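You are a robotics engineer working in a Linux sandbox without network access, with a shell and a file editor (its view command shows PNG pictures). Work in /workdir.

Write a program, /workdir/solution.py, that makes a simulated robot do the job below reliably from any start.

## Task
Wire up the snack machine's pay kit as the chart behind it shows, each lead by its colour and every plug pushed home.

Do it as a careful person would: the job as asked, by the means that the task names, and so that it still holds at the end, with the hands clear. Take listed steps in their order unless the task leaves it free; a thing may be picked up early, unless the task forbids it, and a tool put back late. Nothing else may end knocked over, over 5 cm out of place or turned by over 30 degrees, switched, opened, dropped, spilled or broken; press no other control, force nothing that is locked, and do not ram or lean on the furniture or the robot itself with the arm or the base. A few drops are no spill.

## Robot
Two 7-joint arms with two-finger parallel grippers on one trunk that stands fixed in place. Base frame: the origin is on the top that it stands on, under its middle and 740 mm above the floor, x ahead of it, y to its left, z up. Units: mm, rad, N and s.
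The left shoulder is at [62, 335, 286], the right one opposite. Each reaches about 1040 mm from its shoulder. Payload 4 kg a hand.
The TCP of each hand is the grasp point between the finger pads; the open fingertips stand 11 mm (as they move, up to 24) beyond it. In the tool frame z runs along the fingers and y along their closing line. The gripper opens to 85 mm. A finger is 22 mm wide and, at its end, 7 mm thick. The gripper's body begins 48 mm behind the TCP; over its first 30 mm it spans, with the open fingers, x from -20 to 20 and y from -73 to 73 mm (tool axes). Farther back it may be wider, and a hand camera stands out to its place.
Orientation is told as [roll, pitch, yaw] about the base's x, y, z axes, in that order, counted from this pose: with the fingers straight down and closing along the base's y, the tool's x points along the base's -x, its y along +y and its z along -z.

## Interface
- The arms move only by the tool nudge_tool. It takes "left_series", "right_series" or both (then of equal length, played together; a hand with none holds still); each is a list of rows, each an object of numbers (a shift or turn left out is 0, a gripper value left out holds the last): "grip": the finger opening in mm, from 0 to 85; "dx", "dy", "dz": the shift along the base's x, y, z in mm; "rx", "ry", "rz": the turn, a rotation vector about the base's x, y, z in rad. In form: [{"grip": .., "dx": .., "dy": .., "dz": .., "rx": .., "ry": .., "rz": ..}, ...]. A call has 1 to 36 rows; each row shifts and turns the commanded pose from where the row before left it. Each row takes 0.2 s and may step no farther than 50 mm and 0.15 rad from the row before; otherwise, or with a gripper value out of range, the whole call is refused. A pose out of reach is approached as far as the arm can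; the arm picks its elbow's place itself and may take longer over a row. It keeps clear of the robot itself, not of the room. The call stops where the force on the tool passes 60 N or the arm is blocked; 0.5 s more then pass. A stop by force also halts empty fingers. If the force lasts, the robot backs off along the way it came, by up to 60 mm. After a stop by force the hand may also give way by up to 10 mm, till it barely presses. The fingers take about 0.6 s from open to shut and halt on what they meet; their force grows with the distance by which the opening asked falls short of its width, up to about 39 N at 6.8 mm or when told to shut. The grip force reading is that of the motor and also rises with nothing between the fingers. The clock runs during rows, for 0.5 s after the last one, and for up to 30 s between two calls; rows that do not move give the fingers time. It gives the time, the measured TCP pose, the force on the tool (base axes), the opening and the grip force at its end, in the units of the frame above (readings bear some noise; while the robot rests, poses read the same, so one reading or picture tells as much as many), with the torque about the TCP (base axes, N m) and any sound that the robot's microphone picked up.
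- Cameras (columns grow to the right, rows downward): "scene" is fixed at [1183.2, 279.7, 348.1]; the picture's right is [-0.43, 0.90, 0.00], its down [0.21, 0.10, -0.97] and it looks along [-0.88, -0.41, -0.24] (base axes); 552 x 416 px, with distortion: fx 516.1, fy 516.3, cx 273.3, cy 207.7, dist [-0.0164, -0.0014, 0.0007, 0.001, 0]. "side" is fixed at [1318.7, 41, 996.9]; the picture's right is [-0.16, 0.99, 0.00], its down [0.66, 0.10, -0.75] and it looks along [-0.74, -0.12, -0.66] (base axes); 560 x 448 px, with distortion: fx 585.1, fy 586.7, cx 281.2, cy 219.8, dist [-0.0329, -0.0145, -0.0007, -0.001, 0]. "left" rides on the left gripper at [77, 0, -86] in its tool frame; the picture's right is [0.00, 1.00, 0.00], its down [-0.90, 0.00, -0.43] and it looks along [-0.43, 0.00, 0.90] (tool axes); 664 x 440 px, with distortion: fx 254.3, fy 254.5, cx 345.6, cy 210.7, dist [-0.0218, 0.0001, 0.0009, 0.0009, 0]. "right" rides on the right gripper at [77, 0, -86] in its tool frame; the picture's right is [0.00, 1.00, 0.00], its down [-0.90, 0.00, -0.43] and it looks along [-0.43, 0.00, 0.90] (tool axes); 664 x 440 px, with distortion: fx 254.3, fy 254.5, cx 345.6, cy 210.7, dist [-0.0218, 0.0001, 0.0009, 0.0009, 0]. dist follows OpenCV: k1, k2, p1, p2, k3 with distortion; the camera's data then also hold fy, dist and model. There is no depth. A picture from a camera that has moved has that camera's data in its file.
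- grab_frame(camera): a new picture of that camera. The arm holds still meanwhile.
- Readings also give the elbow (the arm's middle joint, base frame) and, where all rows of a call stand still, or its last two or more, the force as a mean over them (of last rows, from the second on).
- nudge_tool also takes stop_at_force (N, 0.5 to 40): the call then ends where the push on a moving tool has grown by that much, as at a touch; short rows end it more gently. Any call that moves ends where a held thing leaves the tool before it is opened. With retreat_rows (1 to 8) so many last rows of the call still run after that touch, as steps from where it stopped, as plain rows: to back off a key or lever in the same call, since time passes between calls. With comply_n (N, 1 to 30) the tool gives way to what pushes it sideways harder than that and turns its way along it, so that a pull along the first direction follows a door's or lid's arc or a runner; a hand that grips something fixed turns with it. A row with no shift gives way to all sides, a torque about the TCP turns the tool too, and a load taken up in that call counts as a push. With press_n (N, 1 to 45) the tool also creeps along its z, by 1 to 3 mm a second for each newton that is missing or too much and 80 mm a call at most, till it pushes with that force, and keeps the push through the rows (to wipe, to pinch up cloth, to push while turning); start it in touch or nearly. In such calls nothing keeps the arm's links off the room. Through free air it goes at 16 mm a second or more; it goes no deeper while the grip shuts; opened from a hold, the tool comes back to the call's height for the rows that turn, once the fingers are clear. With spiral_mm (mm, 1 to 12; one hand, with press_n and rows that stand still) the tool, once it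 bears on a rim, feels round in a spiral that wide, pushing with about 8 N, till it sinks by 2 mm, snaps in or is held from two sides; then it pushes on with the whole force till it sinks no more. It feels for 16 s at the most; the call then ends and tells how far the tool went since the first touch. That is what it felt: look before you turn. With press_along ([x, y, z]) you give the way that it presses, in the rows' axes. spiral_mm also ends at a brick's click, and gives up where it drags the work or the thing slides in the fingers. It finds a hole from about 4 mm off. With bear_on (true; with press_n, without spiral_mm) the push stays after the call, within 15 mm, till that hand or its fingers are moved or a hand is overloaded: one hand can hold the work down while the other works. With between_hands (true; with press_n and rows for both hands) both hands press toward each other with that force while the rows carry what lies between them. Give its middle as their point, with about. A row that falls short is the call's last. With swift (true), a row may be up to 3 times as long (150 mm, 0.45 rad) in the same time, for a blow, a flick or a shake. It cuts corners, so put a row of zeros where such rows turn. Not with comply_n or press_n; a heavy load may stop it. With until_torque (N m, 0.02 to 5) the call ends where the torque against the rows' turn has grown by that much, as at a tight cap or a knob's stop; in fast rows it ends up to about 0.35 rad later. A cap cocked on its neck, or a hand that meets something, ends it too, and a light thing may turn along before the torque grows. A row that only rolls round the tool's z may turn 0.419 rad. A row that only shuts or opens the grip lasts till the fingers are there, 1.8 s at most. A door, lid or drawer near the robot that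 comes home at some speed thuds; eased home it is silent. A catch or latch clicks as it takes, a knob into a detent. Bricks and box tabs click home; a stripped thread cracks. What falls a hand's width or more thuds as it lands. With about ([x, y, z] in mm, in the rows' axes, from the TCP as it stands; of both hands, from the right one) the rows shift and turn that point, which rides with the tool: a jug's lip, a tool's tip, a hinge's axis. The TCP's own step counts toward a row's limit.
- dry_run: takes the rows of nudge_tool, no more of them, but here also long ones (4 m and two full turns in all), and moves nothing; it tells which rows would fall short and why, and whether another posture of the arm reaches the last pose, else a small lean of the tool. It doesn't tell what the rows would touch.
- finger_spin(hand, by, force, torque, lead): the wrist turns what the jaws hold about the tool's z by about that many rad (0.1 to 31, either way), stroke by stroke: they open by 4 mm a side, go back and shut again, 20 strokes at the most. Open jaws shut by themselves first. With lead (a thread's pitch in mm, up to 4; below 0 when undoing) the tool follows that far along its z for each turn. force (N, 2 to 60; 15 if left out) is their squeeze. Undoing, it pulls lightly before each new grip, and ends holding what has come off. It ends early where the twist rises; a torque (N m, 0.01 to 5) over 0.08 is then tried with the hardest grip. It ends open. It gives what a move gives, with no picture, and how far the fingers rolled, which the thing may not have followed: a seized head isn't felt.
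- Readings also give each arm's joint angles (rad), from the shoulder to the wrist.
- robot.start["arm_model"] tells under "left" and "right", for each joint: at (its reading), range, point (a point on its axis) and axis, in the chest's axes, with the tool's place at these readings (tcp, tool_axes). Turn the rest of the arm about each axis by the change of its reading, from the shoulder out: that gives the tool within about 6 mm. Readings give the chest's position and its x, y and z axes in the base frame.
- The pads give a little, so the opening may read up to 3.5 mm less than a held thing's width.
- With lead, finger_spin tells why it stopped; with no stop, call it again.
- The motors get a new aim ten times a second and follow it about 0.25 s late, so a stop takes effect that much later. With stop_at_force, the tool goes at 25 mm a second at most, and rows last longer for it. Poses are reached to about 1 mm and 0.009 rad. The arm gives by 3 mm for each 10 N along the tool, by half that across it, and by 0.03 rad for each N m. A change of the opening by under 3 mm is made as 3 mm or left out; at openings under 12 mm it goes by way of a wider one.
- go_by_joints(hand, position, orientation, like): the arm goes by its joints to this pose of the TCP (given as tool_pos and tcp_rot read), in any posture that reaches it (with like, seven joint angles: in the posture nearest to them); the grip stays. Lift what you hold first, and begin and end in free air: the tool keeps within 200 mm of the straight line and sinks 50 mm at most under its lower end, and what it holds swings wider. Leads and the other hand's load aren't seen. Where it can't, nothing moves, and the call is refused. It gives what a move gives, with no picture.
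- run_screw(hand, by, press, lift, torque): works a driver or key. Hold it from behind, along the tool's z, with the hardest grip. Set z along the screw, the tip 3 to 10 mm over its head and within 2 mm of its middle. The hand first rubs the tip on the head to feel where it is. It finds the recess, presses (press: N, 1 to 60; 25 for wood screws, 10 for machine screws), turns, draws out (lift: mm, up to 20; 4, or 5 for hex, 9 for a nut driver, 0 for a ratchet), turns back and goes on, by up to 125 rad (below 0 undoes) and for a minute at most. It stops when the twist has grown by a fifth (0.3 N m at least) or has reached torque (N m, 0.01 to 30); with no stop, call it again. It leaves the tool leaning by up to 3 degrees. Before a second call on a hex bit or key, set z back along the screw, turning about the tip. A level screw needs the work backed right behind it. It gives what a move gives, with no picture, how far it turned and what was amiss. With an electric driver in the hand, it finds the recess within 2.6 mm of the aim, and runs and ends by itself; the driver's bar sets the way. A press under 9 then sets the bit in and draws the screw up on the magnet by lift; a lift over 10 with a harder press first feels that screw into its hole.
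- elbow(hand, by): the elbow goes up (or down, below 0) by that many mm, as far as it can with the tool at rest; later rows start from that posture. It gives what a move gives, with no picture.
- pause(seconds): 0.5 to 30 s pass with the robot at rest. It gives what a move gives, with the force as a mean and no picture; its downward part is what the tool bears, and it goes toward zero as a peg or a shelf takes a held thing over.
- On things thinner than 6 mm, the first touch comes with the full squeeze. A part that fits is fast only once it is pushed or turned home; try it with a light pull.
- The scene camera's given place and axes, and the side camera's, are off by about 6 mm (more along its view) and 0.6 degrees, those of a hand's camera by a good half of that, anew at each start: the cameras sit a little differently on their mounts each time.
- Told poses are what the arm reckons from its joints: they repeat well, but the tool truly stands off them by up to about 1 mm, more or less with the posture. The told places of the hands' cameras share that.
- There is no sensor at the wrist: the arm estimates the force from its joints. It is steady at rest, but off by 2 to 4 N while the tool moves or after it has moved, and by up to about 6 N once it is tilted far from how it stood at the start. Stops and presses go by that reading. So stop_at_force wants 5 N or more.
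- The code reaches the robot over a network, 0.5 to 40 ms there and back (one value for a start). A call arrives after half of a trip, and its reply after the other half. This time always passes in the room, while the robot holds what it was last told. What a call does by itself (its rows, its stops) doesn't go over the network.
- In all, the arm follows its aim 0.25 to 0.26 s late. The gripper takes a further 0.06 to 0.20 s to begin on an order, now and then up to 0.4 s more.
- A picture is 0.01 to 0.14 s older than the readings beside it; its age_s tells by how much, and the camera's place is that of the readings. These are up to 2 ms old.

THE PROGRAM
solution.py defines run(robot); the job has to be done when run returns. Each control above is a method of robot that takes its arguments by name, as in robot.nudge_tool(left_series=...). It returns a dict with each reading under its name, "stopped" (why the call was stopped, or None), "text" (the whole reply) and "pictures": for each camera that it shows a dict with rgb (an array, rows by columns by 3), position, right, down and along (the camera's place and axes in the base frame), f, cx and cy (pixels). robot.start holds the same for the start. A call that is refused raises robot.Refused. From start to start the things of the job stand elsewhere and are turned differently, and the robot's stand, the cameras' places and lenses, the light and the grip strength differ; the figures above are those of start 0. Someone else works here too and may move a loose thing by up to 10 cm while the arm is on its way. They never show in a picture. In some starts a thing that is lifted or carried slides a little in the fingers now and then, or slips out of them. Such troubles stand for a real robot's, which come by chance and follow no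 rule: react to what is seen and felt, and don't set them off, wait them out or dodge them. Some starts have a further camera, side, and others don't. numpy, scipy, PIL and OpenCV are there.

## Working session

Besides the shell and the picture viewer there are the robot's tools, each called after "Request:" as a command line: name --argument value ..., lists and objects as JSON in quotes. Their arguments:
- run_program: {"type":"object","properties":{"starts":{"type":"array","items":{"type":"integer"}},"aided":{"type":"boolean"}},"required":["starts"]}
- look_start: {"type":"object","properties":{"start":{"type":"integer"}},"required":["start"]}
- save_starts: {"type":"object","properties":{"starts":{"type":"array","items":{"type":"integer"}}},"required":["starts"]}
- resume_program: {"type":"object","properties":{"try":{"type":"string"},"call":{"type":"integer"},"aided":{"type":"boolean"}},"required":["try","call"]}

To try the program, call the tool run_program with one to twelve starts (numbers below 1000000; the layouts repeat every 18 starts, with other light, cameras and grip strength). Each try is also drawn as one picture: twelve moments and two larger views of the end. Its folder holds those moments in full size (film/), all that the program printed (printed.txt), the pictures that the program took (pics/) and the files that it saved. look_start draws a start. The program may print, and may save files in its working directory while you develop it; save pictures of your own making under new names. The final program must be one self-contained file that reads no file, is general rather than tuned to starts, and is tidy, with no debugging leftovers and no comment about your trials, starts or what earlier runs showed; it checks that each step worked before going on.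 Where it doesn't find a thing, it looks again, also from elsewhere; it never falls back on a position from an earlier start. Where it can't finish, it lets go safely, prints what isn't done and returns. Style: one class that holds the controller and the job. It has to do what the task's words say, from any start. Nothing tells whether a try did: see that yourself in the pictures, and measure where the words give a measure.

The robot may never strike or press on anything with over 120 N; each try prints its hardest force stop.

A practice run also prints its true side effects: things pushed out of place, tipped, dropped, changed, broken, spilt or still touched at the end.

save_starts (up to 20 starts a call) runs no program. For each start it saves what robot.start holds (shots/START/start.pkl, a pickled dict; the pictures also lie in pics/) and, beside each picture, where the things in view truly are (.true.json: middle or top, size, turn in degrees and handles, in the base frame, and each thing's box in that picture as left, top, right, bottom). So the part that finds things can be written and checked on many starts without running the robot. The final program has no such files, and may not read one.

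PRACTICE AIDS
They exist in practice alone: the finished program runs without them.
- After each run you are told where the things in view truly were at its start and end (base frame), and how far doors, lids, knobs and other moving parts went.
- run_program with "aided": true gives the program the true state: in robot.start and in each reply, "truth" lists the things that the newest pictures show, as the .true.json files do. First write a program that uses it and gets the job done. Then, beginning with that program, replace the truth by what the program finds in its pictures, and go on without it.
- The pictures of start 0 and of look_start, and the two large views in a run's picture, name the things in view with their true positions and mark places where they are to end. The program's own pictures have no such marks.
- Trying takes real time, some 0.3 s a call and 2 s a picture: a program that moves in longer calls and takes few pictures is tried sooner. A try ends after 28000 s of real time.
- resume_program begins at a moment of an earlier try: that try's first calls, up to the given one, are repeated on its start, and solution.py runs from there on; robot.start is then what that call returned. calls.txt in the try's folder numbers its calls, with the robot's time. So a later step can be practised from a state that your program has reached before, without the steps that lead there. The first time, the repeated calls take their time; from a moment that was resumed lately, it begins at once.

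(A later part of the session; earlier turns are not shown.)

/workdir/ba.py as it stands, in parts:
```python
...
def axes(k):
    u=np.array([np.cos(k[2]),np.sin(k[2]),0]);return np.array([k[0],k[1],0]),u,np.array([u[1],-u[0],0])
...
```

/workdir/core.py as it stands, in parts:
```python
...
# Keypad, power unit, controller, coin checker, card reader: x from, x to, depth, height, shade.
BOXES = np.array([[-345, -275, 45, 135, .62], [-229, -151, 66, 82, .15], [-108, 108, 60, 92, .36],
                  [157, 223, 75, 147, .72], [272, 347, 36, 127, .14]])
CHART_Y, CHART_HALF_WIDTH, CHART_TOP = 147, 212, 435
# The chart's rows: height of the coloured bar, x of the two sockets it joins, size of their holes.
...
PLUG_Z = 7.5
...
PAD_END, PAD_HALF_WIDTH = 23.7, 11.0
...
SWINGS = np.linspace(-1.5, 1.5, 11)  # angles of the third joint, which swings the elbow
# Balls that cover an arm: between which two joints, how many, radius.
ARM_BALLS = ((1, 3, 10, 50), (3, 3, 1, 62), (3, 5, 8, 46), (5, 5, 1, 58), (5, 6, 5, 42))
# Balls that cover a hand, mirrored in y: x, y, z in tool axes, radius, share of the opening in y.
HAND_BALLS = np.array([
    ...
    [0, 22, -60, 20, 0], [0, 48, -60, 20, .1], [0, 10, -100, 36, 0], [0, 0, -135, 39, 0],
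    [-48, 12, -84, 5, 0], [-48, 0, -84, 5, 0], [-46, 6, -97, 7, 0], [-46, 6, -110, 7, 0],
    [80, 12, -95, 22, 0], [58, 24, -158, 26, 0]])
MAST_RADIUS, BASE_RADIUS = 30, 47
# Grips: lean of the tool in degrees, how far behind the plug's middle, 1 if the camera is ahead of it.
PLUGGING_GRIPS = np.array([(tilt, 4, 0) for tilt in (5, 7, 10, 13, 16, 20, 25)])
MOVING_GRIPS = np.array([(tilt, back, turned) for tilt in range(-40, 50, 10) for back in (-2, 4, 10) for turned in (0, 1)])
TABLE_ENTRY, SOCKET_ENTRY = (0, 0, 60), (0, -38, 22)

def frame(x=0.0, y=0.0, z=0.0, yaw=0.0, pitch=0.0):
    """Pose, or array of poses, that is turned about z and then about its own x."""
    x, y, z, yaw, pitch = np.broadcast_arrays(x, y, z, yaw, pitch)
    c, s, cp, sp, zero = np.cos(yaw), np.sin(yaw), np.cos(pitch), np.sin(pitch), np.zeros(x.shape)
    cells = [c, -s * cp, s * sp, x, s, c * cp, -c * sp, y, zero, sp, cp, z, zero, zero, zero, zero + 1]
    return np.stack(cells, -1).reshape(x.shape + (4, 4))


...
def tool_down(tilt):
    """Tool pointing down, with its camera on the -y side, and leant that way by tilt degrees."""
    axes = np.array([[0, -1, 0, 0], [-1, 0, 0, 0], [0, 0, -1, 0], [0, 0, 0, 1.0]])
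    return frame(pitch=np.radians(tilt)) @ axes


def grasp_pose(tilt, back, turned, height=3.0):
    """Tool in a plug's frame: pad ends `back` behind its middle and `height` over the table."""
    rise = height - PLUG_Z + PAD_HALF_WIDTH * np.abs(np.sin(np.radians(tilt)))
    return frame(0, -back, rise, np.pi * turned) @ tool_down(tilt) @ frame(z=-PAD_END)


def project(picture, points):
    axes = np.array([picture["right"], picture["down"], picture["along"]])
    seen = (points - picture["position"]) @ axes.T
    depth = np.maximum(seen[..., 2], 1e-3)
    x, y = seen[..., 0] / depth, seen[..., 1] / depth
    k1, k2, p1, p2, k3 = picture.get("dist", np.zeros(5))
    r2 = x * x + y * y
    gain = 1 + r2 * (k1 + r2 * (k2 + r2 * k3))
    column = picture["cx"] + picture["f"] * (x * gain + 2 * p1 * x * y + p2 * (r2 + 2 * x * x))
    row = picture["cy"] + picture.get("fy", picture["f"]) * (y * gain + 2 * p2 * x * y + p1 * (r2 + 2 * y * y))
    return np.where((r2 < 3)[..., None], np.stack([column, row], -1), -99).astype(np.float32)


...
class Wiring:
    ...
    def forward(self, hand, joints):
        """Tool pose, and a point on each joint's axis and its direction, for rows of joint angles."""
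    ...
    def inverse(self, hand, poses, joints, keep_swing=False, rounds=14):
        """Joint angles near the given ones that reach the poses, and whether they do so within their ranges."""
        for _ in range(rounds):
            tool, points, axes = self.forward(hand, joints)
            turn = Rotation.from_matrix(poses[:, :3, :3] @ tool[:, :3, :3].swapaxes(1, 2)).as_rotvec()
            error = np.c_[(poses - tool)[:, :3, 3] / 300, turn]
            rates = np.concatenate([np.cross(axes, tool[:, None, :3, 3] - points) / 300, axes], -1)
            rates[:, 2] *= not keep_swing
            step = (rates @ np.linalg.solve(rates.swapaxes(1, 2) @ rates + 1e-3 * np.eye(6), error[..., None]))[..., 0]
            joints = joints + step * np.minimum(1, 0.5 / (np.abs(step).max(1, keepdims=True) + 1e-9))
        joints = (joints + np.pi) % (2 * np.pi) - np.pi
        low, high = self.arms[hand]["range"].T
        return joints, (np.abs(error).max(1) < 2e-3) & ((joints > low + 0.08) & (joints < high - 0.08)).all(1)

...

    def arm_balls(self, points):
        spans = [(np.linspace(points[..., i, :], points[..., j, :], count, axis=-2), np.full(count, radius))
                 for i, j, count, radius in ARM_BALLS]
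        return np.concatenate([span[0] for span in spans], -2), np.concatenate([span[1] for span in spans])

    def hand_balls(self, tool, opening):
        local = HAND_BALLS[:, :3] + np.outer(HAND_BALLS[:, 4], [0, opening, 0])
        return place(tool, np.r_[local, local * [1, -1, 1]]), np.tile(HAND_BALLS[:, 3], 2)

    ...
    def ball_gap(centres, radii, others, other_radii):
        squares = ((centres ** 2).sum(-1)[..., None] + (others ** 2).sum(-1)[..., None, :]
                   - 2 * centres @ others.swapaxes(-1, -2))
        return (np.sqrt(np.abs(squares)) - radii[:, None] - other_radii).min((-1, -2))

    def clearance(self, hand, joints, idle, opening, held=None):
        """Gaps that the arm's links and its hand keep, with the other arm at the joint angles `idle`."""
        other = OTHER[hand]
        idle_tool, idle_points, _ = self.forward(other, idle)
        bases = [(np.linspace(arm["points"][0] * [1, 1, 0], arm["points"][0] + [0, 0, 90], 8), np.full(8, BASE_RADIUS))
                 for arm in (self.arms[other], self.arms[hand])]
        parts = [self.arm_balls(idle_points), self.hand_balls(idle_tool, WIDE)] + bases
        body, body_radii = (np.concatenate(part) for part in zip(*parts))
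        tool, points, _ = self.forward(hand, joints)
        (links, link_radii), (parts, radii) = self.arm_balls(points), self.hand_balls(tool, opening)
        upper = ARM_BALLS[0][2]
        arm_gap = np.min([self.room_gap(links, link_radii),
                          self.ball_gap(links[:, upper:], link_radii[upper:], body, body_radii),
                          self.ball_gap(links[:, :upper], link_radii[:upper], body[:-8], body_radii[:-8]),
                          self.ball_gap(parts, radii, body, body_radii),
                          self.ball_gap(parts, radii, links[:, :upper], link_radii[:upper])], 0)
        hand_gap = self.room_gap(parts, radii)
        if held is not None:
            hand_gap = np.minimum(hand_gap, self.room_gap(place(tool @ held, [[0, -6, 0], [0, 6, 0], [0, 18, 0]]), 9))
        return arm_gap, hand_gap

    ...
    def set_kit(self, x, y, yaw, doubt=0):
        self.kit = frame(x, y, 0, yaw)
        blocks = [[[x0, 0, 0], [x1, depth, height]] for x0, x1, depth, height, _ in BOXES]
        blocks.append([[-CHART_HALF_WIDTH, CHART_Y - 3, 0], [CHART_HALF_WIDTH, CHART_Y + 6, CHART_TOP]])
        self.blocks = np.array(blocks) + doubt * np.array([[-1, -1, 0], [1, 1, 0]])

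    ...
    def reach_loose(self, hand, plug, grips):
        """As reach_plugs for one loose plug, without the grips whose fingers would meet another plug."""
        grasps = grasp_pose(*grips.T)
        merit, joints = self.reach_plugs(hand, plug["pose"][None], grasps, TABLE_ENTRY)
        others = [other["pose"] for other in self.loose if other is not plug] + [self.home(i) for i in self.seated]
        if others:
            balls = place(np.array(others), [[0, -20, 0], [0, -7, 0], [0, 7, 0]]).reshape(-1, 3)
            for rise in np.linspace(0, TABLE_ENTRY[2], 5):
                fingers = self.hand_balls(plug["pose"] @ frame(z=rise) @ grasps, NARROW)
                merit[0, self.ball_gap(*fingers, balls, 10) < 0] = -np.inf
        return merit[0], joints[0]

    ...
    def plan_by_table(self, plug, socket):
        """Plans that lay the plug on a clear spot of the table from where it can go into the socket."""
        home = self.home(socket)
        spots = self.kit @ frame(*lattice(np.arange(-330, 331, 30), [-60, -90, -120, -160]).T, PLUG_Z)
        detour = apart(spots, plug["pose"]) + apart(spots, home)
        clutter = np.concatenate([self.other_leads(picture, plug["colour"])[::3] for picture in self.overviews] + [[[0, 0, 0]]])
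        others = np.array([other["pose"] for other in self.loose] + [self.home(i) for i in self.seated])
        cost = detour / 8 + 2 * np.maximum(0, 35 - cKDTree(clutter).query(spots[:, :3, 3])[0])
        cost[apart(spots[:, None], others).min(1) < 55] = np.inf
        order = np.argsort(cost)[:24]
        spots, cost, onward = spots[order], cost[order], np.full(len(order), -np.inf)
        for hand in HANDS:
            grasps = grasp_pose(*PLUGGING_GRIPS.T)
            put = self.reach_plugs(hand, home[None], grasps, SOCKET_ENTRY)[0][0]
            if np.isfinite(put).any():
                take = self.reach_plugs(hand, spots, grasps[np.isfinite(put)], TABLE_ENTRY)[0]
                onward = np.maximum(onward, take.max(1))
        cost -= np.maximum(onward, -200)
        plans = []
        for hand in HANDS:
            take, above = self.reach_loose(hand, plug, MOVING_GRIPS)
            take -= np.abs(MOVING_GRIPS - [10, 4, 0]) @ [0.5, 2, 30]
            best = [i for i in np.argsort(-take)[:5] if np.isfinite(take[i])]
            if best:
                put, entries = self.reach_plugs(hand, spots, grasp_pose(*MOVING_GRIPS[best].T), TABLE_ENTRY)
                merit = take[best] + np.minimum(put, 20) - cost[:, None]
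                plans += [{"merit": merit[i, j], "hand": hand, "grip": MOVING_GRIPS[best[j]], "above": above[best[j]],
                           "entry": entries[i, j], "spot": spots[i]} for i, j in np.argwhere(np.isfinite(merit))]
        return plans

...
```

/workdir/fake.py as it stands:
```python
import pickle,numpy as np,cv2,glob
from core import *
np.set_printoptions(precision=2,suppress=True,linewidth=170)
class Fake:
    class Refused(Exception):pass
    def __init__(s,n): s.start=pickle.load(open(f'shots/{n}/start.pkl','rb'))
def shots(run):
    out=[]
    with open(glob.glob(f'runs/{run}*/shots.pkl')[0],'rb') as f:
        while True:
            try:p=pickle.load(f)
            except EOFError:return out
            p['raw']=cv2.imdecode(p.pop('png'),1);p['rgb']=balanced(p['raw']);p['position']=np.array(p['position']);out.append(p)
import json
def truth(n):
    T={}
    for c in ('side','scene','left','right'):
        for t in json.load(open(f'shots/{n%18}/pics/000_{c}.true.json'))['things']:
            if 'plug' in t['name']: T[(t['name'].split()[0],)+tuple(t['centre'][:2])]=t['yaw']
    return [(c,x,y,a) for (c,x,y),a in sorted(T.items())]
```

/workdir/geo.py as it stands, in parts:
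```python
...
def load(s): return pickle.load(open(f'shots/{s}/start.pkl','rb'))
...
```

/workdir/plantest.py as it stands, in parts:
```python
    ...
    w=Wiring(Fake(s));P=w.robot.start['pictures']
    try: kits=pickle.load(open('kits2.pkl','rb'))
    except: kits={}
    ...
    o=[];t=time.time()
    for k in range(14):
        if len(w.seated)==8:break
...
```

```bash
cd /workdir
python3 - <<'E'
s=open('core.py').read()
s=s.replace('''[[-345, -275, 45, 135, .62], [-229, -151, 66, 82, .15], [-108, 108, 60, 92, .36],
                  [157, 223, 75, 147, .72], [272, 347, 36, 127, .14]]''','''[[-345, -275, 45, 140, .62], [-229, -151, 66, 85, .15], [-108, 108, 60, 95, .36],
                  [157, 223, 75, 150, .72], [272, 347, 36, 130, .14]]''')
s=s.replace('147, 212, 435','141, 212, 432').replace('CHART_Y - 3, 0], [CHART_HALF_WIDTH, CHART_Y + 6,','CHART_Y, 0], [CHART_HALF_WIDTH, CHART_Y + 6,')
a=s.index('# Balls that cover an arm');b=s.index('# Balls that cover a hand')
s=s[:a]+'''# Balls that cover an arm: place along it (shoulder 0, elbow 1, wrist 2, flange 3), offset along the
# elbow's axis, radius. The first ones make up the upper arm.
UPPER_ARM_BALLS = 13
ARM_BALLS = np.array([(0, -15, 47), (0, 15, 47), (.12, 0, 50), (.25, 0, 48), (.37, 0, 47), (.5, 0, 47), (.58, 12, 45)]
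                     + [(along, 26, 44) for along in np.linspace(.66, 1, 6)]
                     + [(along, -26, 43) for along in np.linspace(1, 1.4, 5)]
                     + [(1.52, -12, 42), (1.65, 0, 40), (1.77, 0, 44), (1.88, 0, 50), (2, 0, 56), (2.2, 0, 50)]
                     + [(along, 0, 39) for along in (2.4, 2.6, 2.8, 3)])
'''+s[b:]
s=s.replace('''    [-48, 12, -84, 5, 0], [-48, 0, -84, 5, 0], [-46, 6, -97, 7, 0], [-46, 6, -110, 7, 0],''','''    [-48, 10, -88, 5, 0], [-41, 10, -88, 5, 0], [-46, 8, -99, 7, 0], [-46, 8, -110, 7, 0],''')
a=s.index('    def arm_balls');b=s.index('    def hand_balls')
s=s[:a]+'''    def arm_balls(self, hand, points, axes):
        along, offset, radii = ARM_BALLS.T
        weights = np.maximum(0, 1 - np.abs(along[:, None] - np.arange(4)))
        side = axes[..., 3:4, :] * (1 if hand == "left" else -1)
        return weights @ points[..., [1, 3, 5, 6], :] + offset[:, None] * side, radii

'''+s[b:]
s=s.replace('idle_tool, idle_points, _ = self.forward(other, idle)','idle_tool, *idle_joints = self.forward(other, idle)').replace('self.arm_balls(idle_points)','self.arm_balls(other, *idle_joints)')
s=s.replace('''        tool, points, _ = self.forward(hand, joints)
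        (links, link_radii), (parts, radii) = self.arm_balls(points), self.hand_balls(tool, opening)
        upper = ARM_BALLS[0][2]
''','''        tool, points, axes = self.forward(hand, joints)
        (links, link_radii), (parts, radii) = self.arm_balls(hand, points, axes), self.hand_balls(tool, opening)
        upper = UPPER_ARM_BALLS
''')
a=s.index('def grasp_pose');b=s.index('def project')
s=s[:a]+'''def grasp_pose(tilt, back, turn, height=3.0):
    """Tool in a plug's frame, its pads ending `back` behind the middle and, on the body, `height` over the table."""
    rise = np.where(back < CABLE_BACK, height, 0.8) - PLUG_Z + PAD_HALF_WIDTH * np.abs(np.sin(np.radians(tilt)))
    return frame(0, -back, rise, np.radians(turn)) @ tool_down(tilt) @ frame(z=-PAD_END)


'''+s[b:]
a=s.index('# Grips:');b=s.index('TABLE_ENTRY, SOCKET')
s=s[:a]+'''# Grips: lean of the tool, how far behind the plug's middle, turn about the vertical (angles in degrees).
# A plug that is awkward to reach is first moved on the table, by its cable if need be.
CABLE_BACK = 45
PLUGGING_GRIPS = np.array([(tilt, 4, 0) for tilt in (5, 7, 10, 13, 16, 20, 25)])
MOVING_GRIPS = np.array([(tilt, back, turn) for tilt in range(-40, 50, 10) for back in (-2, 4, 10) for turn in (0, 180)]
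                        + [(tilt, CABLE_BACK, turn) for tilt in range(-30, 40, 15) for turn in range(-50, 60, 25)])
'''+s[b:]
s=s.replace('take -= np.abs(MOVING_GRIPS - [10, 4, 0]) @ [0.5, 2, 30]','take -= np.abs(MOVING_GRIPS - [5, 4, 0]) @ [0.5, 1.5, 0.2]')
s=s.replace('''                merit[0, self.ball_gap(*fingers, balls, 10) < 0] = -np.inf''','''                merit[0, self.ball_gap(*fingers, balls, 10) < 0] = -np.inf''')
open('core.py','w').write(s)
import pickle,numpy as np
k=pickle.load(open('kits2.pkl','rb'))
for i in k:k[i][2]=np.pi/4
k[0]=np.array([310.2,36.6,np.pi/4]);k[7]=np.array([448.4,177,np.pi/4]);k[10]=np.array([310,40,np.pi/4])
pickle.dump(k,open('kits2.pkl','wb'))
E
sed -i 's/range(14)/range(12)/' plantest.py; python3 plantest.py | sed -E 's/ -?[0-9]+Rt16m3[0-9]\/11//g'
```

```text
0 [310.  37.] [-310Lt0m29/11 [4 0] [-269.  -48.]>[-210.  -60.]] 310Lt16m25/21 -310Lt7m-10/11 [-190Rt-20m67/12 [4 0] [-220. -128.]>[-180.  -60.]] -190Rt20m32/12 5
1 [315.  46.] 310Lt16m25/21 [-190Lt-10m56/11 [4 0] [-281.  -94.]>[-210.  -60.]] -190Rt25m31/11 STUCK [('yellow', array([-349.,  -94.]))] 8
2 [305.  49.] [-310Lt0m2/NOROUTE [4 0] [-327.  -53.]>[-180.  -60.]] 310Lt5m-20/12 -310Lt7m-12/11 -190Lt5m-13/11 2
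3 [309.  39.] 310Lt5m14/12 [-310Rt10m46/11 [4 0] [-193. -141.]>[-180.  -60.]] -310Lt7m-11/11 STUCK [('red', array([-272.,  -32.]))] 11
4 [309.  52.] [-310Rt20m27/11 [4 0] [-301. -196.]>[-180.  -60.]] 310Lt5m14/12 -310Lt7m-10/11 [-190Lt0m50/11 [4 0] [-267.  -63.]>[-180.  -60.]] 5
5 [445. 173.] [190Lt-20m-180/11 [4 0] [ 213. -150.]>[ 150. -120.]] [190Lt-10m20/11 [4 0] [ 150. -120.]>[ 30. -60.]] [190Rt-20m-184/11 [4 0] [  78. -189.]>[  60. -120.]] [190Lt-10m-169/11 [4 0] [  60. -120.]>[120. -90.]] [190Lt-10m-166/11 [4 0] [120. -90.]>[180. -90.]] [190Lt0m-179/11 [4 0] [180. -90.]>[120. -60.]] [190Lt0m-159/11 [4 0] [120. -60.]>[180. -60.]] [190Lt0m-173/11 [4 0] [180. -60.]>[120. -60.]] [190Lt0m-159/11 [4 0] [120. -60.]>[180. -60.]] [190Lt0m-173/11 [4 0] [180. -60.]>[120. -60.]] 11
6 [453. 180.] [190Lt-10m3/11 [4 0] [249. -92.]>[ 30. -60.]] [190Lt-10m11/11 [4 0] [ 113. -126.]>[-30. -60.]] 190Lt13m-9/21 25Rt5m19/11 75Rt16m18/11 STUCK [('blue', array([298., -46.]))] 4
7 [448. 177.] [310Lt-20m-52/11 [4 0] [ 294. -145.]>[-120. -120.]] 75Rt16m21/11 -25Lt5m-12/11 [310Rt0m28/11 [4 0] [  15. -169.]>[ 60. -90.]] 310Lt5m-17/11 STUCK [('green', array([232., -40.]))] 5
8 [450. 181.] [310Lt-10m-196/11 [4 0] [275. -99.]>[210. -90.]] [310Lt-10m-177/11 [4 0] [210. -90.]>[270. -90.]] [310Lt-10m-183/11 [4 0] [270. -90.]>[210. -90.]] [310Lt-10m-177/11 [4 0] [210. -90.]>[270. -90.]] [310Lt-10m-183/11 [4 0] [270. -90.]>[210. -90.]] [310Lt-10m-177/11 [4 0] [210. -90.]>[270. -90.]] [310Lt-10m-183/11 [4 0] [270. -90.]>[210. -90.]] [310Lt-10m-177/11 [4 0] [210. -90.]>[270. -90.]] [310Lt-10m-183/11 [4 0] [270. -90.]>[210. -90.]] [310Lt-10m-177/11 [4 0] [210. -90.]>[270. -90.]] [310Lt-10m-183/11 [4 0] [270. -90.]>[210. -90.]] 7
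9 [320.  43.] [310Lt-10m66/11 [4 0] [ 312. -177.]>[300. -90.]] 310Lt10m19/11 STUCK [('yellow', array([-335.,  -61.]))] 8
10 [310.  40.] [-310Rt30m31/11 [4 0] [-315. -144.]>[-210.  -60.]] -310Lt7m-10/11 310Lt5m10/12 STUCK [('red', array([-253.,    1.]))] 11
11 [320.  35.] 310Lt5m11/12 [-190Rt30m69/12 [4 0] [-269.  -78.]>[-210.  -60.]] -190Rt25m31/11 190Rt25m32/12 STUCK [('yellow', array([-336.,  -31.]))] 8
12 [308.  42.] [-310Rt30m24/11 [4 0] [-322. -159.]>[-180.  -60.]] 310Lt16m26/11 190Lt13m19/23 -310Lt7m-11/11 [-190Lt0m55/11 [4 0] [-261.  -55.]>[-180.  -60.]] -190Rt20m33/12 4
13 [314.  35.] [-310Rt40m32/11 [4 0] [-310.  -96.]>[-210.  -60.]] 310Lt13m22/11 -310Lt7m-9/11 -190Rt25m28/11 3
14 [316.  23.] [-310Rt40m-173/11 [4 0] [-286. -121.]>[-270.  -60.]] [-310Rt40m-178/12 [4 0] [-270.  -60.]>[-330.  -90.]] [-310Rt40m-191/12 [4 0] [-330.  -90.]>[-270.  -60.]] [-310Rt40m-178/12 [4 0] [-270.  -60.]>[-330.  -90.]] [-310Rt40m-191/12 [4 0] [-330.  -90.]>[-270.  -60.]] [-310Rt40m-178/12 [4 0] [-270.  -60.]>[-330.  -90.]] [-310Rt40m-191/12 [4 0] [-330.  -90.]>[-270.  -60.]] [-310Rt40m-178/12 [4 0] [-270.  -60.]>[-330.  -90.]] [-310Rt40m-191/12 [4 0] [-330.  -90.]>[-270.  -60.]] [-310Rt40m-178/12 [4 0] [-270.  -60.]>[-330.  -90.]] [-310Rt40m-191/12 [4 0] [-330.  -90.]>[-270.  -60.]] [-310Rt40m-178/12 [4 0] [-270.  -60.]>[-330.  -90.]] 12
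15 [444. 173.] -310Rt16m37/12 [310Lt-10m-9/11 [4 0] [ 297. -114.]>[ 60. -60.]] [190Lt-40m-216/2NOROUTE [4 0] [ 225. -187.]>[  90. -160.]] 310Lt5m-14/21 75Rt16m25/11 [-25Lt-20m63/11 [4 0] [  90. -160.]>[ 30. -90.]] [190Lt-10m11/11 [4 0] [ 111. -108.]>[-30. -60.]] [190Rt0m-170/11 [4 0] [ 30. -90.]>[ 90. -90.]] [190Lt-10m29/11 [4 0] [ 90. -90.]>[ 30. -60.]] 190Lt13m-8/12 10
16 [453. 184.] [310Lt-20m-219/2NOROUTE [10  0] [ 330. -120.]>[270. -90.]] [310Lt-10m-191/11 [4 0] [270. -90.]>[180. -90.]] 25Rt16m26/11 75Rt16m15/11 -25Rt16m16/11 [310Lt-10m-181/11 [4 0] [180. -90.]>[270. -90.]] [310Lt-10m-191/11 [4 0] [270. -90.]>[180. -90.]] [310Lt-10m-181/11 [4 0] [180. -90.]>[270. -90.]] [310Lt-10m-191/11 [4 0] [270. -90.]>[180. -90.]] 7
17 [442. 182.] [310Lt-10m-37/11 [10  0] [310. -70.]>[-30. -60.]] [190Lt-10m-18/11 [4 0] [242. -95.]>[-90. -60.]] [190Lt0m-161/11 [4 0] [104. -75.]>[180. -60.]] [190Lt0m-171/11 [4 0] [180. -60.]>[240. -60.]] [190Lt0m-170/21 [4 0] [240. -60.]>[180. -60.]] [190Lt0m-171/11 [4 0] [180. -60.]>[240. -60.]] [190Lt0m-170/21 [4 0] [240. -60.]>[180. -60.]] [190Lt0m-171/11 [4 0] [180. -60.]>[240. -60.]] [190Lt0m-170/21 [4 0] [240. -60.]>[180. -60.]] [190Lt0m-171/11 [4 0] [180. -60.]>[240. -60.]] 7
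```

```bash
cd /workdir && ls && wc -l core.py && sed -n 1,330p core.py
```

```text
am7.py
ba.pkl
ba.py
ba2.pkl
ba2.py
base.py
core.py
dev.py
exp1.py
fake.py
fit.py
geo.py
handview.py
ih.py
kin.py
kitfind.py
kits.pkl
kits2.pkl
mont.py
pics
plantest.py
reach.py
runs
shots
solution.py
start0
t1.py
t2.py
t3.py
v
why.py
926 core.py
"""Wires the snack machine's pay kit as its chart shows.

Poses are 4x4 matrices in the base frame (mm). The kit's frame has its origin on the table under
the middle of the controller's face, x along the row of boxes and y into their faces. A plug's
frame has its origin in the middle of its body and y along its tip.
"""
from collections import Counter

import cv2
import numpy as np
from scipy.optimize import linear_sum_assignment
from scipy.sparse.csgraph import dijkstra
from scipy.spatial import cKDTree
from scipy.spatial.transform import Rotation

HANDS = ("right", "left")
OTHER = {"right": "left", "left": "right"}
COLOURS = ("red", "yellow", "green", "blue")

# Keypad, power unit, controller, coin checker, card reader: x from, x to, depth, height, shade.
BOXES = np.array([[-345, -275, 45, 140, .62], [-229, -151, 66, 85, .15], [-108, 108, 60, 95, .36],
                  [157, 223, 75, 150, .72], [272, 347, 36, 130, .14]])
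CHART_Y, CHART_HALF_WIDTH, CHART_TOP = 141, 212, 432
# The chart's rows: height of the coloured bar, x of the two sockets it joins, size of their holes.
CHART_ROWS = ((310, (-190, -75), (6.5, 6.5)), (260, (-310, 75), (13, 9)),
              (211, (-25, 190), (13, 9)), (161, (25, 310), (13, 5)))
SOCKET_Z = 40.3

PLUG_HALF = np.array([8.43, 13.78, 7.34])
PLUG_ROUNDING = 1.86
PLUG_Z = 7.5
PLUG_HOME_Y = -14.1
PLUG_TIP = 12
BOOT = ((-13.78, 4.7), (-27.8, 2.3))  # y and radius at both ends of the cable's boot

WIDE, NARROW = 85.0, 30.0  # finger openings for looking and for taking a plug
PAD_END, PAD_HALF_WIDTH = 23.7, 11.0
OPEN_RUBBER = 9.7, 11.0  # half width and end, in tool axes, of the dark face of an open finger
# Joint angles that hold an arm high and out to its own side.
PARKS = {"left": np.array([-0.55, 0.25, 0, 1.0, 0, 1.6, 0.8]), "right": np.array([-0.85, 0.5, 0, 0.65, 0, 1.6, -0.5])}
SWINGS = np.linspace(-1.5, 1.5, 11)  # angles of the third joint, which swings the elbow
# Balls that cover an arm: place along it (shoulder 0, elbow 1, wrist 2, flange 3), offset along the
# elbow's axis, radius. The first ones make up the upper arm.
UPPER_ARM_BALLS = 13
ARM_BALLS = np.array([(0, -15, 47), (0, 15, 47), (.12, 0, 50), (.25, 0, 48), (.37, 0, 47), (.5, 0, 47), (.58, 12, 45)]
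                     + [(along, 26, 44) for along in np.linspace(.66, 1, 6)]
                     + [(along, -26, 43) for along in np.linspace(1, 1.4, 5)]
                     + [(1.52, -12, 42), (1.65, 0, 40), (1.77, 0, 44), (1.88, 0, 50), (2, 0, 56), (2.2, 0, 50)]
                     + [(along, 0, 39) for along in (2.4, 2.6, 2.8, 3)])
# Balls that cover a hand, mirrored in y: x, y, z in tool axes, radius, share of the opening in y.
HAND_BALLS = np.array([
    [-8, 3.5, 20.7, 3, .5], [8, 3.5, 20.7, 3, .5], [-6, 5, 10, 5, .5], [6, 5, 10, 5, .5],
    [-4, 7, -2, 7, .5], [4, 7, -2, 7, .5], [0, 10, -20, 14, .5], [0, 10, -44, 20, .5],
    [0, 22, -60, 20, 0], [0, 48, -60, 20, .1], [0, 10, -100, 36, 0], [0, 0, -135, 39, 0],
    [-48, 10, -88, 5, 0], [-41, 10, -88, 5, 0], [-46, 8, -99, 7, 0], [-46, 8, -110, 7, 0],
    [80, 12, -95, 22, 0], [58, 24, -158, 26, 0]])
MAST_RADIUS, BASE_RADIUS = 30, 47
# Grips: lean of the tool, how far behind the plug's middle, turn about the vertical (angles in degrees).
# A plug that is awkward to reach is first moved on the table, by its cable if need be.
CABLE_BACK = 45
PLUGGING_GRIPS = np.array([(tilt, 4, 0) for tilt in (5, 7, 10, 13, 16, 20, 25)])
MOVING_GRIPS = np.array([(tilt, back, turn) for tilt in range(-40, 50, 10) for back in (-2, 4, 10) for turn in (0, 180)]
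                        + [(tilt, CABLE_BACK, turn) for tilt in range(-30, 40, 15) for turn in range(-50, 60, 25)])
TABLE_ENTRY, SOCKET_ENTRY = (0, 0, 60), (0, -38, 22)


def frame(x=0.0, y=0.0, z=0.0, yaw=0.0, pitch=0.0):
    """Pose, or array of poses, that is turned about z and then about its own x."""
    x, y, z, yaw, pitch = np.broadcast_arrays(x, y, z, yaw, pitch)
    c, s, cp, sp, zero = np.cos(yaw), np.sin(yaw), np.cos(pitch), np.sin(pitch), np.zeros(x.shape)
    cells = [c, -s * cp, s * sp, x, s, c * cp, -c * sp, y, zero, sp, cp, z, zero, zero, zero, zero + 1]
    return np.stack(cells, -1).reshape(x.shape + (4, 4))


def place(pose, points):
    return np.asarray(points) @ pose[..., :3, :3].swapaxes(-1, -2) + pose[..., None, :3, 3]


def relative(origin, pose):
    return np.linalg.inv(origin) @ pose


def yaw_of(pose):
    return np.arctan2(pose[..., 1, 0], pose[..., 0, 0])


def apart(a, b):
    """Level distance between poses."""
    return np.linalg.norm((a - b)[..., :2, 3], axis=-1)


def lattice(*axes):
    return np.stack(np.meshgrid(*axes, indexing="ij"), -1).reshape(-1, len(axes)).astype(float)


def tool_down(tilt):
    """Tool pointing down, with its camera on the -y side, and leant that way by tilt degrees."""
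    axes = np.array([[0, -1, 0, 0], [-1, 0, 0, 0], [0, 0, -1, 0], [0, 0, 0, 1.0]])
    return frame(pitch=np.radians(tilt)) @ axes


def grasp_pose(tilt, back, turn, height=3.0):
    """Tool in a plug's frame, its pads ending `back` behind the middle and, on the body, `height` over the table."""
    rise = np.where(back < CABLE_BACK, height, 0.8) - PLUG_Z + PAD_HALF_WIDTH * np.abs(np.sin(np.radians(tilt)))
    return frame(0, -back, rise, np.radians(turn)) @ tool_down(tilt) @ frame(z=-PAD_END)


def project(picture, points):
    axes = np.array([picture["right"], picture["down"], picture["along"]])
    seen = (points - picture["position"]) @ axes.T
    depth = np.maximum(seen[..., 2], 1e-3)
    x, y = seen[..., 0] / depth, seen[..., 1] / depth
    k1, k2, p1, p2, k3 = picture.get("dist", np.zeros(5))
    r2 = x * x + y * y
    gain = 1 + r2 * (k1 + r2 * (k2 + r2 * k3))
    column = picture["cx"] + picture["f"] * (x * gain + 2 * p1 * x * y + p2 * (r2 + 2 * x * x))
    row = picture["cy"] + picture.get("fy", picture["f"]) * (y * gain + 2 * p2 * x * y + p1 * (r2 + 2 * y * y))
    return np.where((r2 < 3)[..., None], np.stack([column, row], -1), -99).astype(np.float32)


def sample(image, pixels):
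    """Values of a float image at rows of pixels; NaN outside it."""
    return cv2.remap(image, pixels.astype(np.float32), None, cv2.INTER_LINEAR, borderValue=(np.nan,) * 4)


def balanced(rgb):
    """The picture scaled so that the table, which makes up most of its bright part, is a set grey."""
    pixels = rgb[::4, ::4].reshape(-1, 3)
    brightness = pixels.min(1)
    table = np.median(pixels[brightness >= np.percentile(brightness, 70)], 0)
    return (rgb * (190 / np.maximum(table, 1))).astype(np.float32)


def tint(rgb, colour):
    red, green, blue = np.moveaxis(rgb, -1, 0)
    return {"red": red - np.maximum(green, blue), "yellow": np.minimum(red, green) - blue,
            "green": green - np.maximum(red, blue), "blue": blue - np.maximum(red, green)}[colour]


def coloured(rgb, colour):
    return tint(rgb, colour) > 0.27 * rgb.max(-1) + 6


def climb(score, start, span, rounds=4, steps=5):
    """Coarse-to-fine grid search for the parameters with the highest score."""
    best, grid = np.asarray(start, float), lattice(*[np.linspace(-1, 1, steps)] * len(start)) * span
    for _ in range(rounds):
        values = score(best + grid)
        best, grid = best + grid[values.argmax()], grid * 0.45
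    return best, values.max()


def likeness(values, expected):
    """Correlation of each row of samples with a pattern, lowered by the share that is not in view."""
    values, expected = np.atleast_3d(values), expected.reshape(1, len(expected), -1)
    known = ~np.isnan(values)
    count = known.sum(1, keepdims=True) + 1e-6
    a, b = (np.where(known, v - np.where(known, v, 0).sum(1, keepdims=True) / count, 0) for v in (values, expected))
    correlation = (a * b).sum((1, 2)) / np.sqrt((a * a).sum((1, 2)) * (b * b).sum((1, 2)) + 1e-9)
    return correlation * np.sqrt(known.mean((1, 2)))


def edge_contrast(image, pixels, normals, width=1.0):
    """How much higher the image is just inside each outline point than just outside."""
    steps = [sample(image, pixels - d * normals) - sample(image, pixels + d * normals) for d in (0.6 * width, 1.6 * width)]
    return np.nan_to_num(np.mean(steps, 0))


def plug_outline(picture, pose):
    """Points of a plug (in its frame) that draw its silhouette, and their outward normals in the picture."""
    a, b = lattice(*[np.linspace(0, np.pi / 2, 3)] * 2).T
    corner = PLUG_HALF - PLUG_ROUNDING + PLUG_ROUNDING * np.c_[np.cos(a) * np.cos(b), np.sin(a) * np.cos(b), np.sin(b)]
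    body = (lattice(*[(-1, 1)] * 3)[:, None] * corner).reshape(-1, 3)
    ring = np.linspace(0, 2 * np.pi, 12, endpoint=False)
    boot = np.concatenate([np.c_[radius * np.cos(ring), 0 * ring + y, radius * np.sin(ring)] for y, radius in BOOT])
    hulls = []
    for part in (body, boot):
        pixels = project(picture, place(pose, part))
        order = cv2.convexHull(pixels, returnPoints=False).ravel()
        hulls.append((part[order], pixels[order]))
    spacing = max(cv2.arcLength(hulls[0][1], True), 1) / 60
    points, normals = [], []
    for (corners, pixels), (_, other) in zip(hulls, hulls[::-1]):
        sides, steps = np.roll(pixels, -1, 0) - pixels, np.roll(corners, -1, 0) - corners
        ends = np.r_[0, np.cumsum(np.linalg.norm(sides, axis=1))]
        for along in np.arange(spacing / 2, ends[-1], spacing):
            i = np.searchsorted(ends, along) - 1
            length = ends[i + 1] - ends[i]
            share = (along - ends[i]) / length
            point = corners[i] + share * steps[i]
            if point[1] > BOOT[1][0] + 1 and cv2.pointPolygonTest(other, (pixels[i] + share * sides[i]).tolist(), True) < -1:
                points.append(point)
                normals.append([sides[i, 1] / length, -sides[i, 0] / length])
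    return np.reshape(points, (-1, 3)), np.reshape(normals, (-1, 2))


def fit_plug(picture, image, poses, start, span, rounds=4):
    """Fits a plug's silhouette to a tint image. `poses` turns rows of parameters into plug poses.

    Gives the parameters and the share of the outline that lies on an edge of the colour.
    """
    for width, shrink in ((1.5, 1), (1.0, 0.3))[:1 + (rounds > 2)]:
        points, normals = plug_outline(picture, poses(np.atleast_2d(start))[0])
        if len(points) < 20:
            return start, 0.0

        def contrast(rows):
            return edge_contrast(image, project(picture, place(poses(rows), points)), normals, width)
        start, _ = climb(lambda rows: contrast(rows).mean(1), start, shrink * np.asarray(span), rounds)
    inside = sample(image, project(picture, place(poses(start[None]), PLUG_HALF * lattice(*[(-.5, .5)] * 3))))
    level = max(np.nan_to_num(inside).mean(), 15)
    return start, np.clip(contrast(start[None]) / (0.5 * level), -1, 1).mean()


def kit_pattern():
    """Points on the boxes, the table before them and the chart, with their shade and colourfulness."""
    table, xs, bars = 0.75, np.linspace(-62, 62, 7), np.array([row[0] for row in CHART_ROWS])
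    parts = [(lattice(xs, [CHART_Y], bars), 0.4, 0.6), (lattice(xs, [CHART_Y], bars - 17), table, 0),
             (lattice(np.linspace(-200, 200, 9), [CHART_Y], [135, 420]), table, 0)]
    for x0, x1, depth, height, shade in BOXES:
        xs = np.linspace(x0 + 7, x1 - 7, max(4, int((x1 - x0) / 25)))
        parts += [(lattice(xs, [0], np.linspace(7, height - 7, 4)), shade, 0),
                  (lattice(xs, [8, depth - 8], [height]), shade, 0), (lattice(xs, [-14, -40], [0]), table, 0)]
    looks = [np.tile([np.log(shade + 0.03), 2 * colour], (len(points), 1)) for points, shade, colour in parts]
    return np.concatenate([part[0] for part in parts]), np.concatenate(looks)


def fit_kit(pictures):
    """The kit's x, y and yaw that suit the pictures best, and how well."""
    points, expected = kit_pattern()
    looks = [np.dstack([np.log(rgb.mean(2) + 0.03), 2 * np.ptp(rgb, axis=2) / (rgb.max(2) + 0.15)])
             for rgb in (picture["rgb"] / 255 for picture in pictures)]

    def scorer(blur):
        images = [cv2.GaussianBlur(look, (0, 0), blur * picture["f"] / 500) for look, picture in zip(looks, pictures)]

        def score(rows):
            poses = frame(rows[:, 0], rows[:, 1], 0, rows[:, 2])
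            return np.mean([(((picture["position"] - poses[:, :3, 3]) * poses[:, :3, 1]).sum(1) < 0)
                            * likeness(sample(image, project(picture, place(poses, points))), expected)
                            for picture, image in zip(pictures, images)], 0)
        return score
    rows = lattice(np.arange(100, 701, 25), np.arange(-400, 401, 25), np.radians(np.arange(0, 360, 7.5)))
    scores = np.concatenate(list(map(scorer(5), np.array_split(rows, 12))))
    score = scorer(2)
    return max((climb(score, row, [20, 20, 0.08]) for row in rows[np.argsort(-scores)[:8]]), key=lambda fit: fit[1])


def fit_socket(picture, kit, socket, span):
    """How far a socket lies from its place in the kit, along x and y, and how well it matches."""
    width, height = socket["hole"]
    points = lattice(np.arange(-9, 9.1, 0.5), [0], np.arange(-7, 7.1, 0.5))
    x, _, z = np.abs(points.T)
    outside = np.hypot(x, z) - width / 2 if width == height else np.maximum(x - width / 2, z - height / 2)
    points, outside = points[outside < 2.3], outside[outside < 2.3]
    rim, hole = 0.5, 0.1
    expected = (rim - hole) * np.tanh(2 * outside) + (socket["shade"] - rim) * np.tanh(2 * (outside - 1))
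    image = picture["rgb"].min(2)

    def score(rows):
        poses = kit @ frame(socket["x"] + rows[:, 0], rows[:, 1], SOCKET_Z)
        return likeness(sample(image, project(picture, place(poses, points))), expected)
    rough, _ = climb(score, [0, 0], [span, span], rounds=1, steps=3 * span + 1)
    return climb(score, rough, [0.8, 0.8], rounds=3)


class Wiring:
    """Drives both arms and does the job. A step that does not work raises RuntimeError."""

    def __init__(self, robot):
        self.robot = robot
        self.reading = robot.start
        self.random = np.random.default_rng(0)
        self.arms = {hand: self.arm_model(hand) for hand in HANDS}
        self.camera_shift = {hand: np.zeros(3) for hand in HANDS}
        # Until the kit is found, all the room that it could take up counts as solid.
        self.kit = frame()
        self.blocks = np.array([[[220, -900, 0], [1000, 900, CHART_TOP]]], float)
        self.sockets, self.seated, self.failures = [], set(), Counter()
        self.loose, self.overviews = [], []
        self.held = None  # pose of the held plug in the tool's frame

    # ------------------------------------------------------------------ kinematics

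    def arm_model(self, hand):
        told, chest = self.robot.start["arm_model"][hand], np.array(self.robot.start["chest position"])
        points, axes = np.array(told["point"]) + chest, np.array(told["axis"])
        axes /= np.linalg.norm(axes, axis=1, keepdims=True)
        twists = np.zeros((7, 4, 4))
        twists[:, :3, :3], twists[:, :3, 3] = np.cross(np.eye(3), axes[:, None]), np.cross(points, axes)
        tool = frame(*(np.array(told["tcp"]) + chest))
        tool[:3, :3] = np.transpose(told["tool_axes"])
        return {"at": np.array(told["at"]), "range": np.array(told["range"]), "points": points,
                "axes": axes, "twists": twists, "tool": tool}

    def forward(self, hand, joints):
        """Tool pose, and a point on each joint's axis and its direction, for rows of joint angles."""
        arm = self.arms[hand]
        angles = (joints - arm["at"])[..., None, None]
        links = np.eye(4) + np.sin(angles) * arm["twists"] + (1 - np.cos(angles)) * (arm["twists"] @ arm["twists"])
        for i in range(1, 7):
            links[..., i, :, :] = links[..., i - 1, :, :] @ links[..., i, :, :]
        points = place(links, arm["points"][:, None])[..., 0, :]
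        return links[..., 6, :, :] @ arm["tool"], points, (links[..., :3, :3] @ arm["axes"][..., None])[..., 0]

    def inverse(self, hand, poses, joints, keep_swing=False, rounds=14):
        """Joint angles near the given ones that reach the poses, and whether they do so within their ranges."""
        for _ in range(rounds):
            tool, points, axes = self.forward(hand, joints)
            turn = Rotation.from_matrix(poses[:, :3, :3] @ tool[:, :3, :3].swapaxes(1, 2)).as_rotvec()
            error = np.c_[(poses - tool)[:, :3, 3] / 300, turn]
            rates = np.concatenate([np.cross(axes, tool[:, None, :3, 3] - points) / 300, axes], -1)
            rates[:, 2] *= not keep_swing
            step = (rates @ np.linalg.solve(rates.swapaxes(1, 2) @ rates + 1e-3 * np.eye(6), error[..., None]))[..., 0]
            joints = joints + step * np.minimum(1, 0.5 / (np.abs(step).max(1, keepdims=True) + 1e-9))
        joints = (joints + np.pi) % (2 * np.pi) - np.pi
        low, high = self.arms[hand]["range"].T
        return joints, (np.abs(error).max(1) < 2e-3) & ((joints > low + 0.08) & (joints < high - 0.08)).all(1)

    def postures(self, hand, poses):
        """Elbow-up solutions for every pose and every swing of the elbow, one after another."""
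        arm, poses = self.arms[hand], np.repeat(poses, len(SWINGS), 0)
        out = place(poses, [[0, 0, -310]])[:, 0] - arm["points"][1]
        joints = np.tile([0, 0.6, 0, 1.4, 0, 1.1, 0], (len(poses), 1))
        joints[:, 2] = np.resize(SWINGS, len(poses))
        joints[:, 0] = np.arctan2(out[:, 1], out[:, 0]) * arm["axes"][0, 2] + 0.5 * joints[:, 2]
        tool, _, axes = self.forward(hand, joints)
        joints[:, 6] = ((yaw_of(poses) - yaw_of(tool) + np.pi) % (2 * np.pi) - np.pi) * np.sign(axes[:, 6, 2])
        return self.inverse(hand, poses, joints, keep_swing=True)
```

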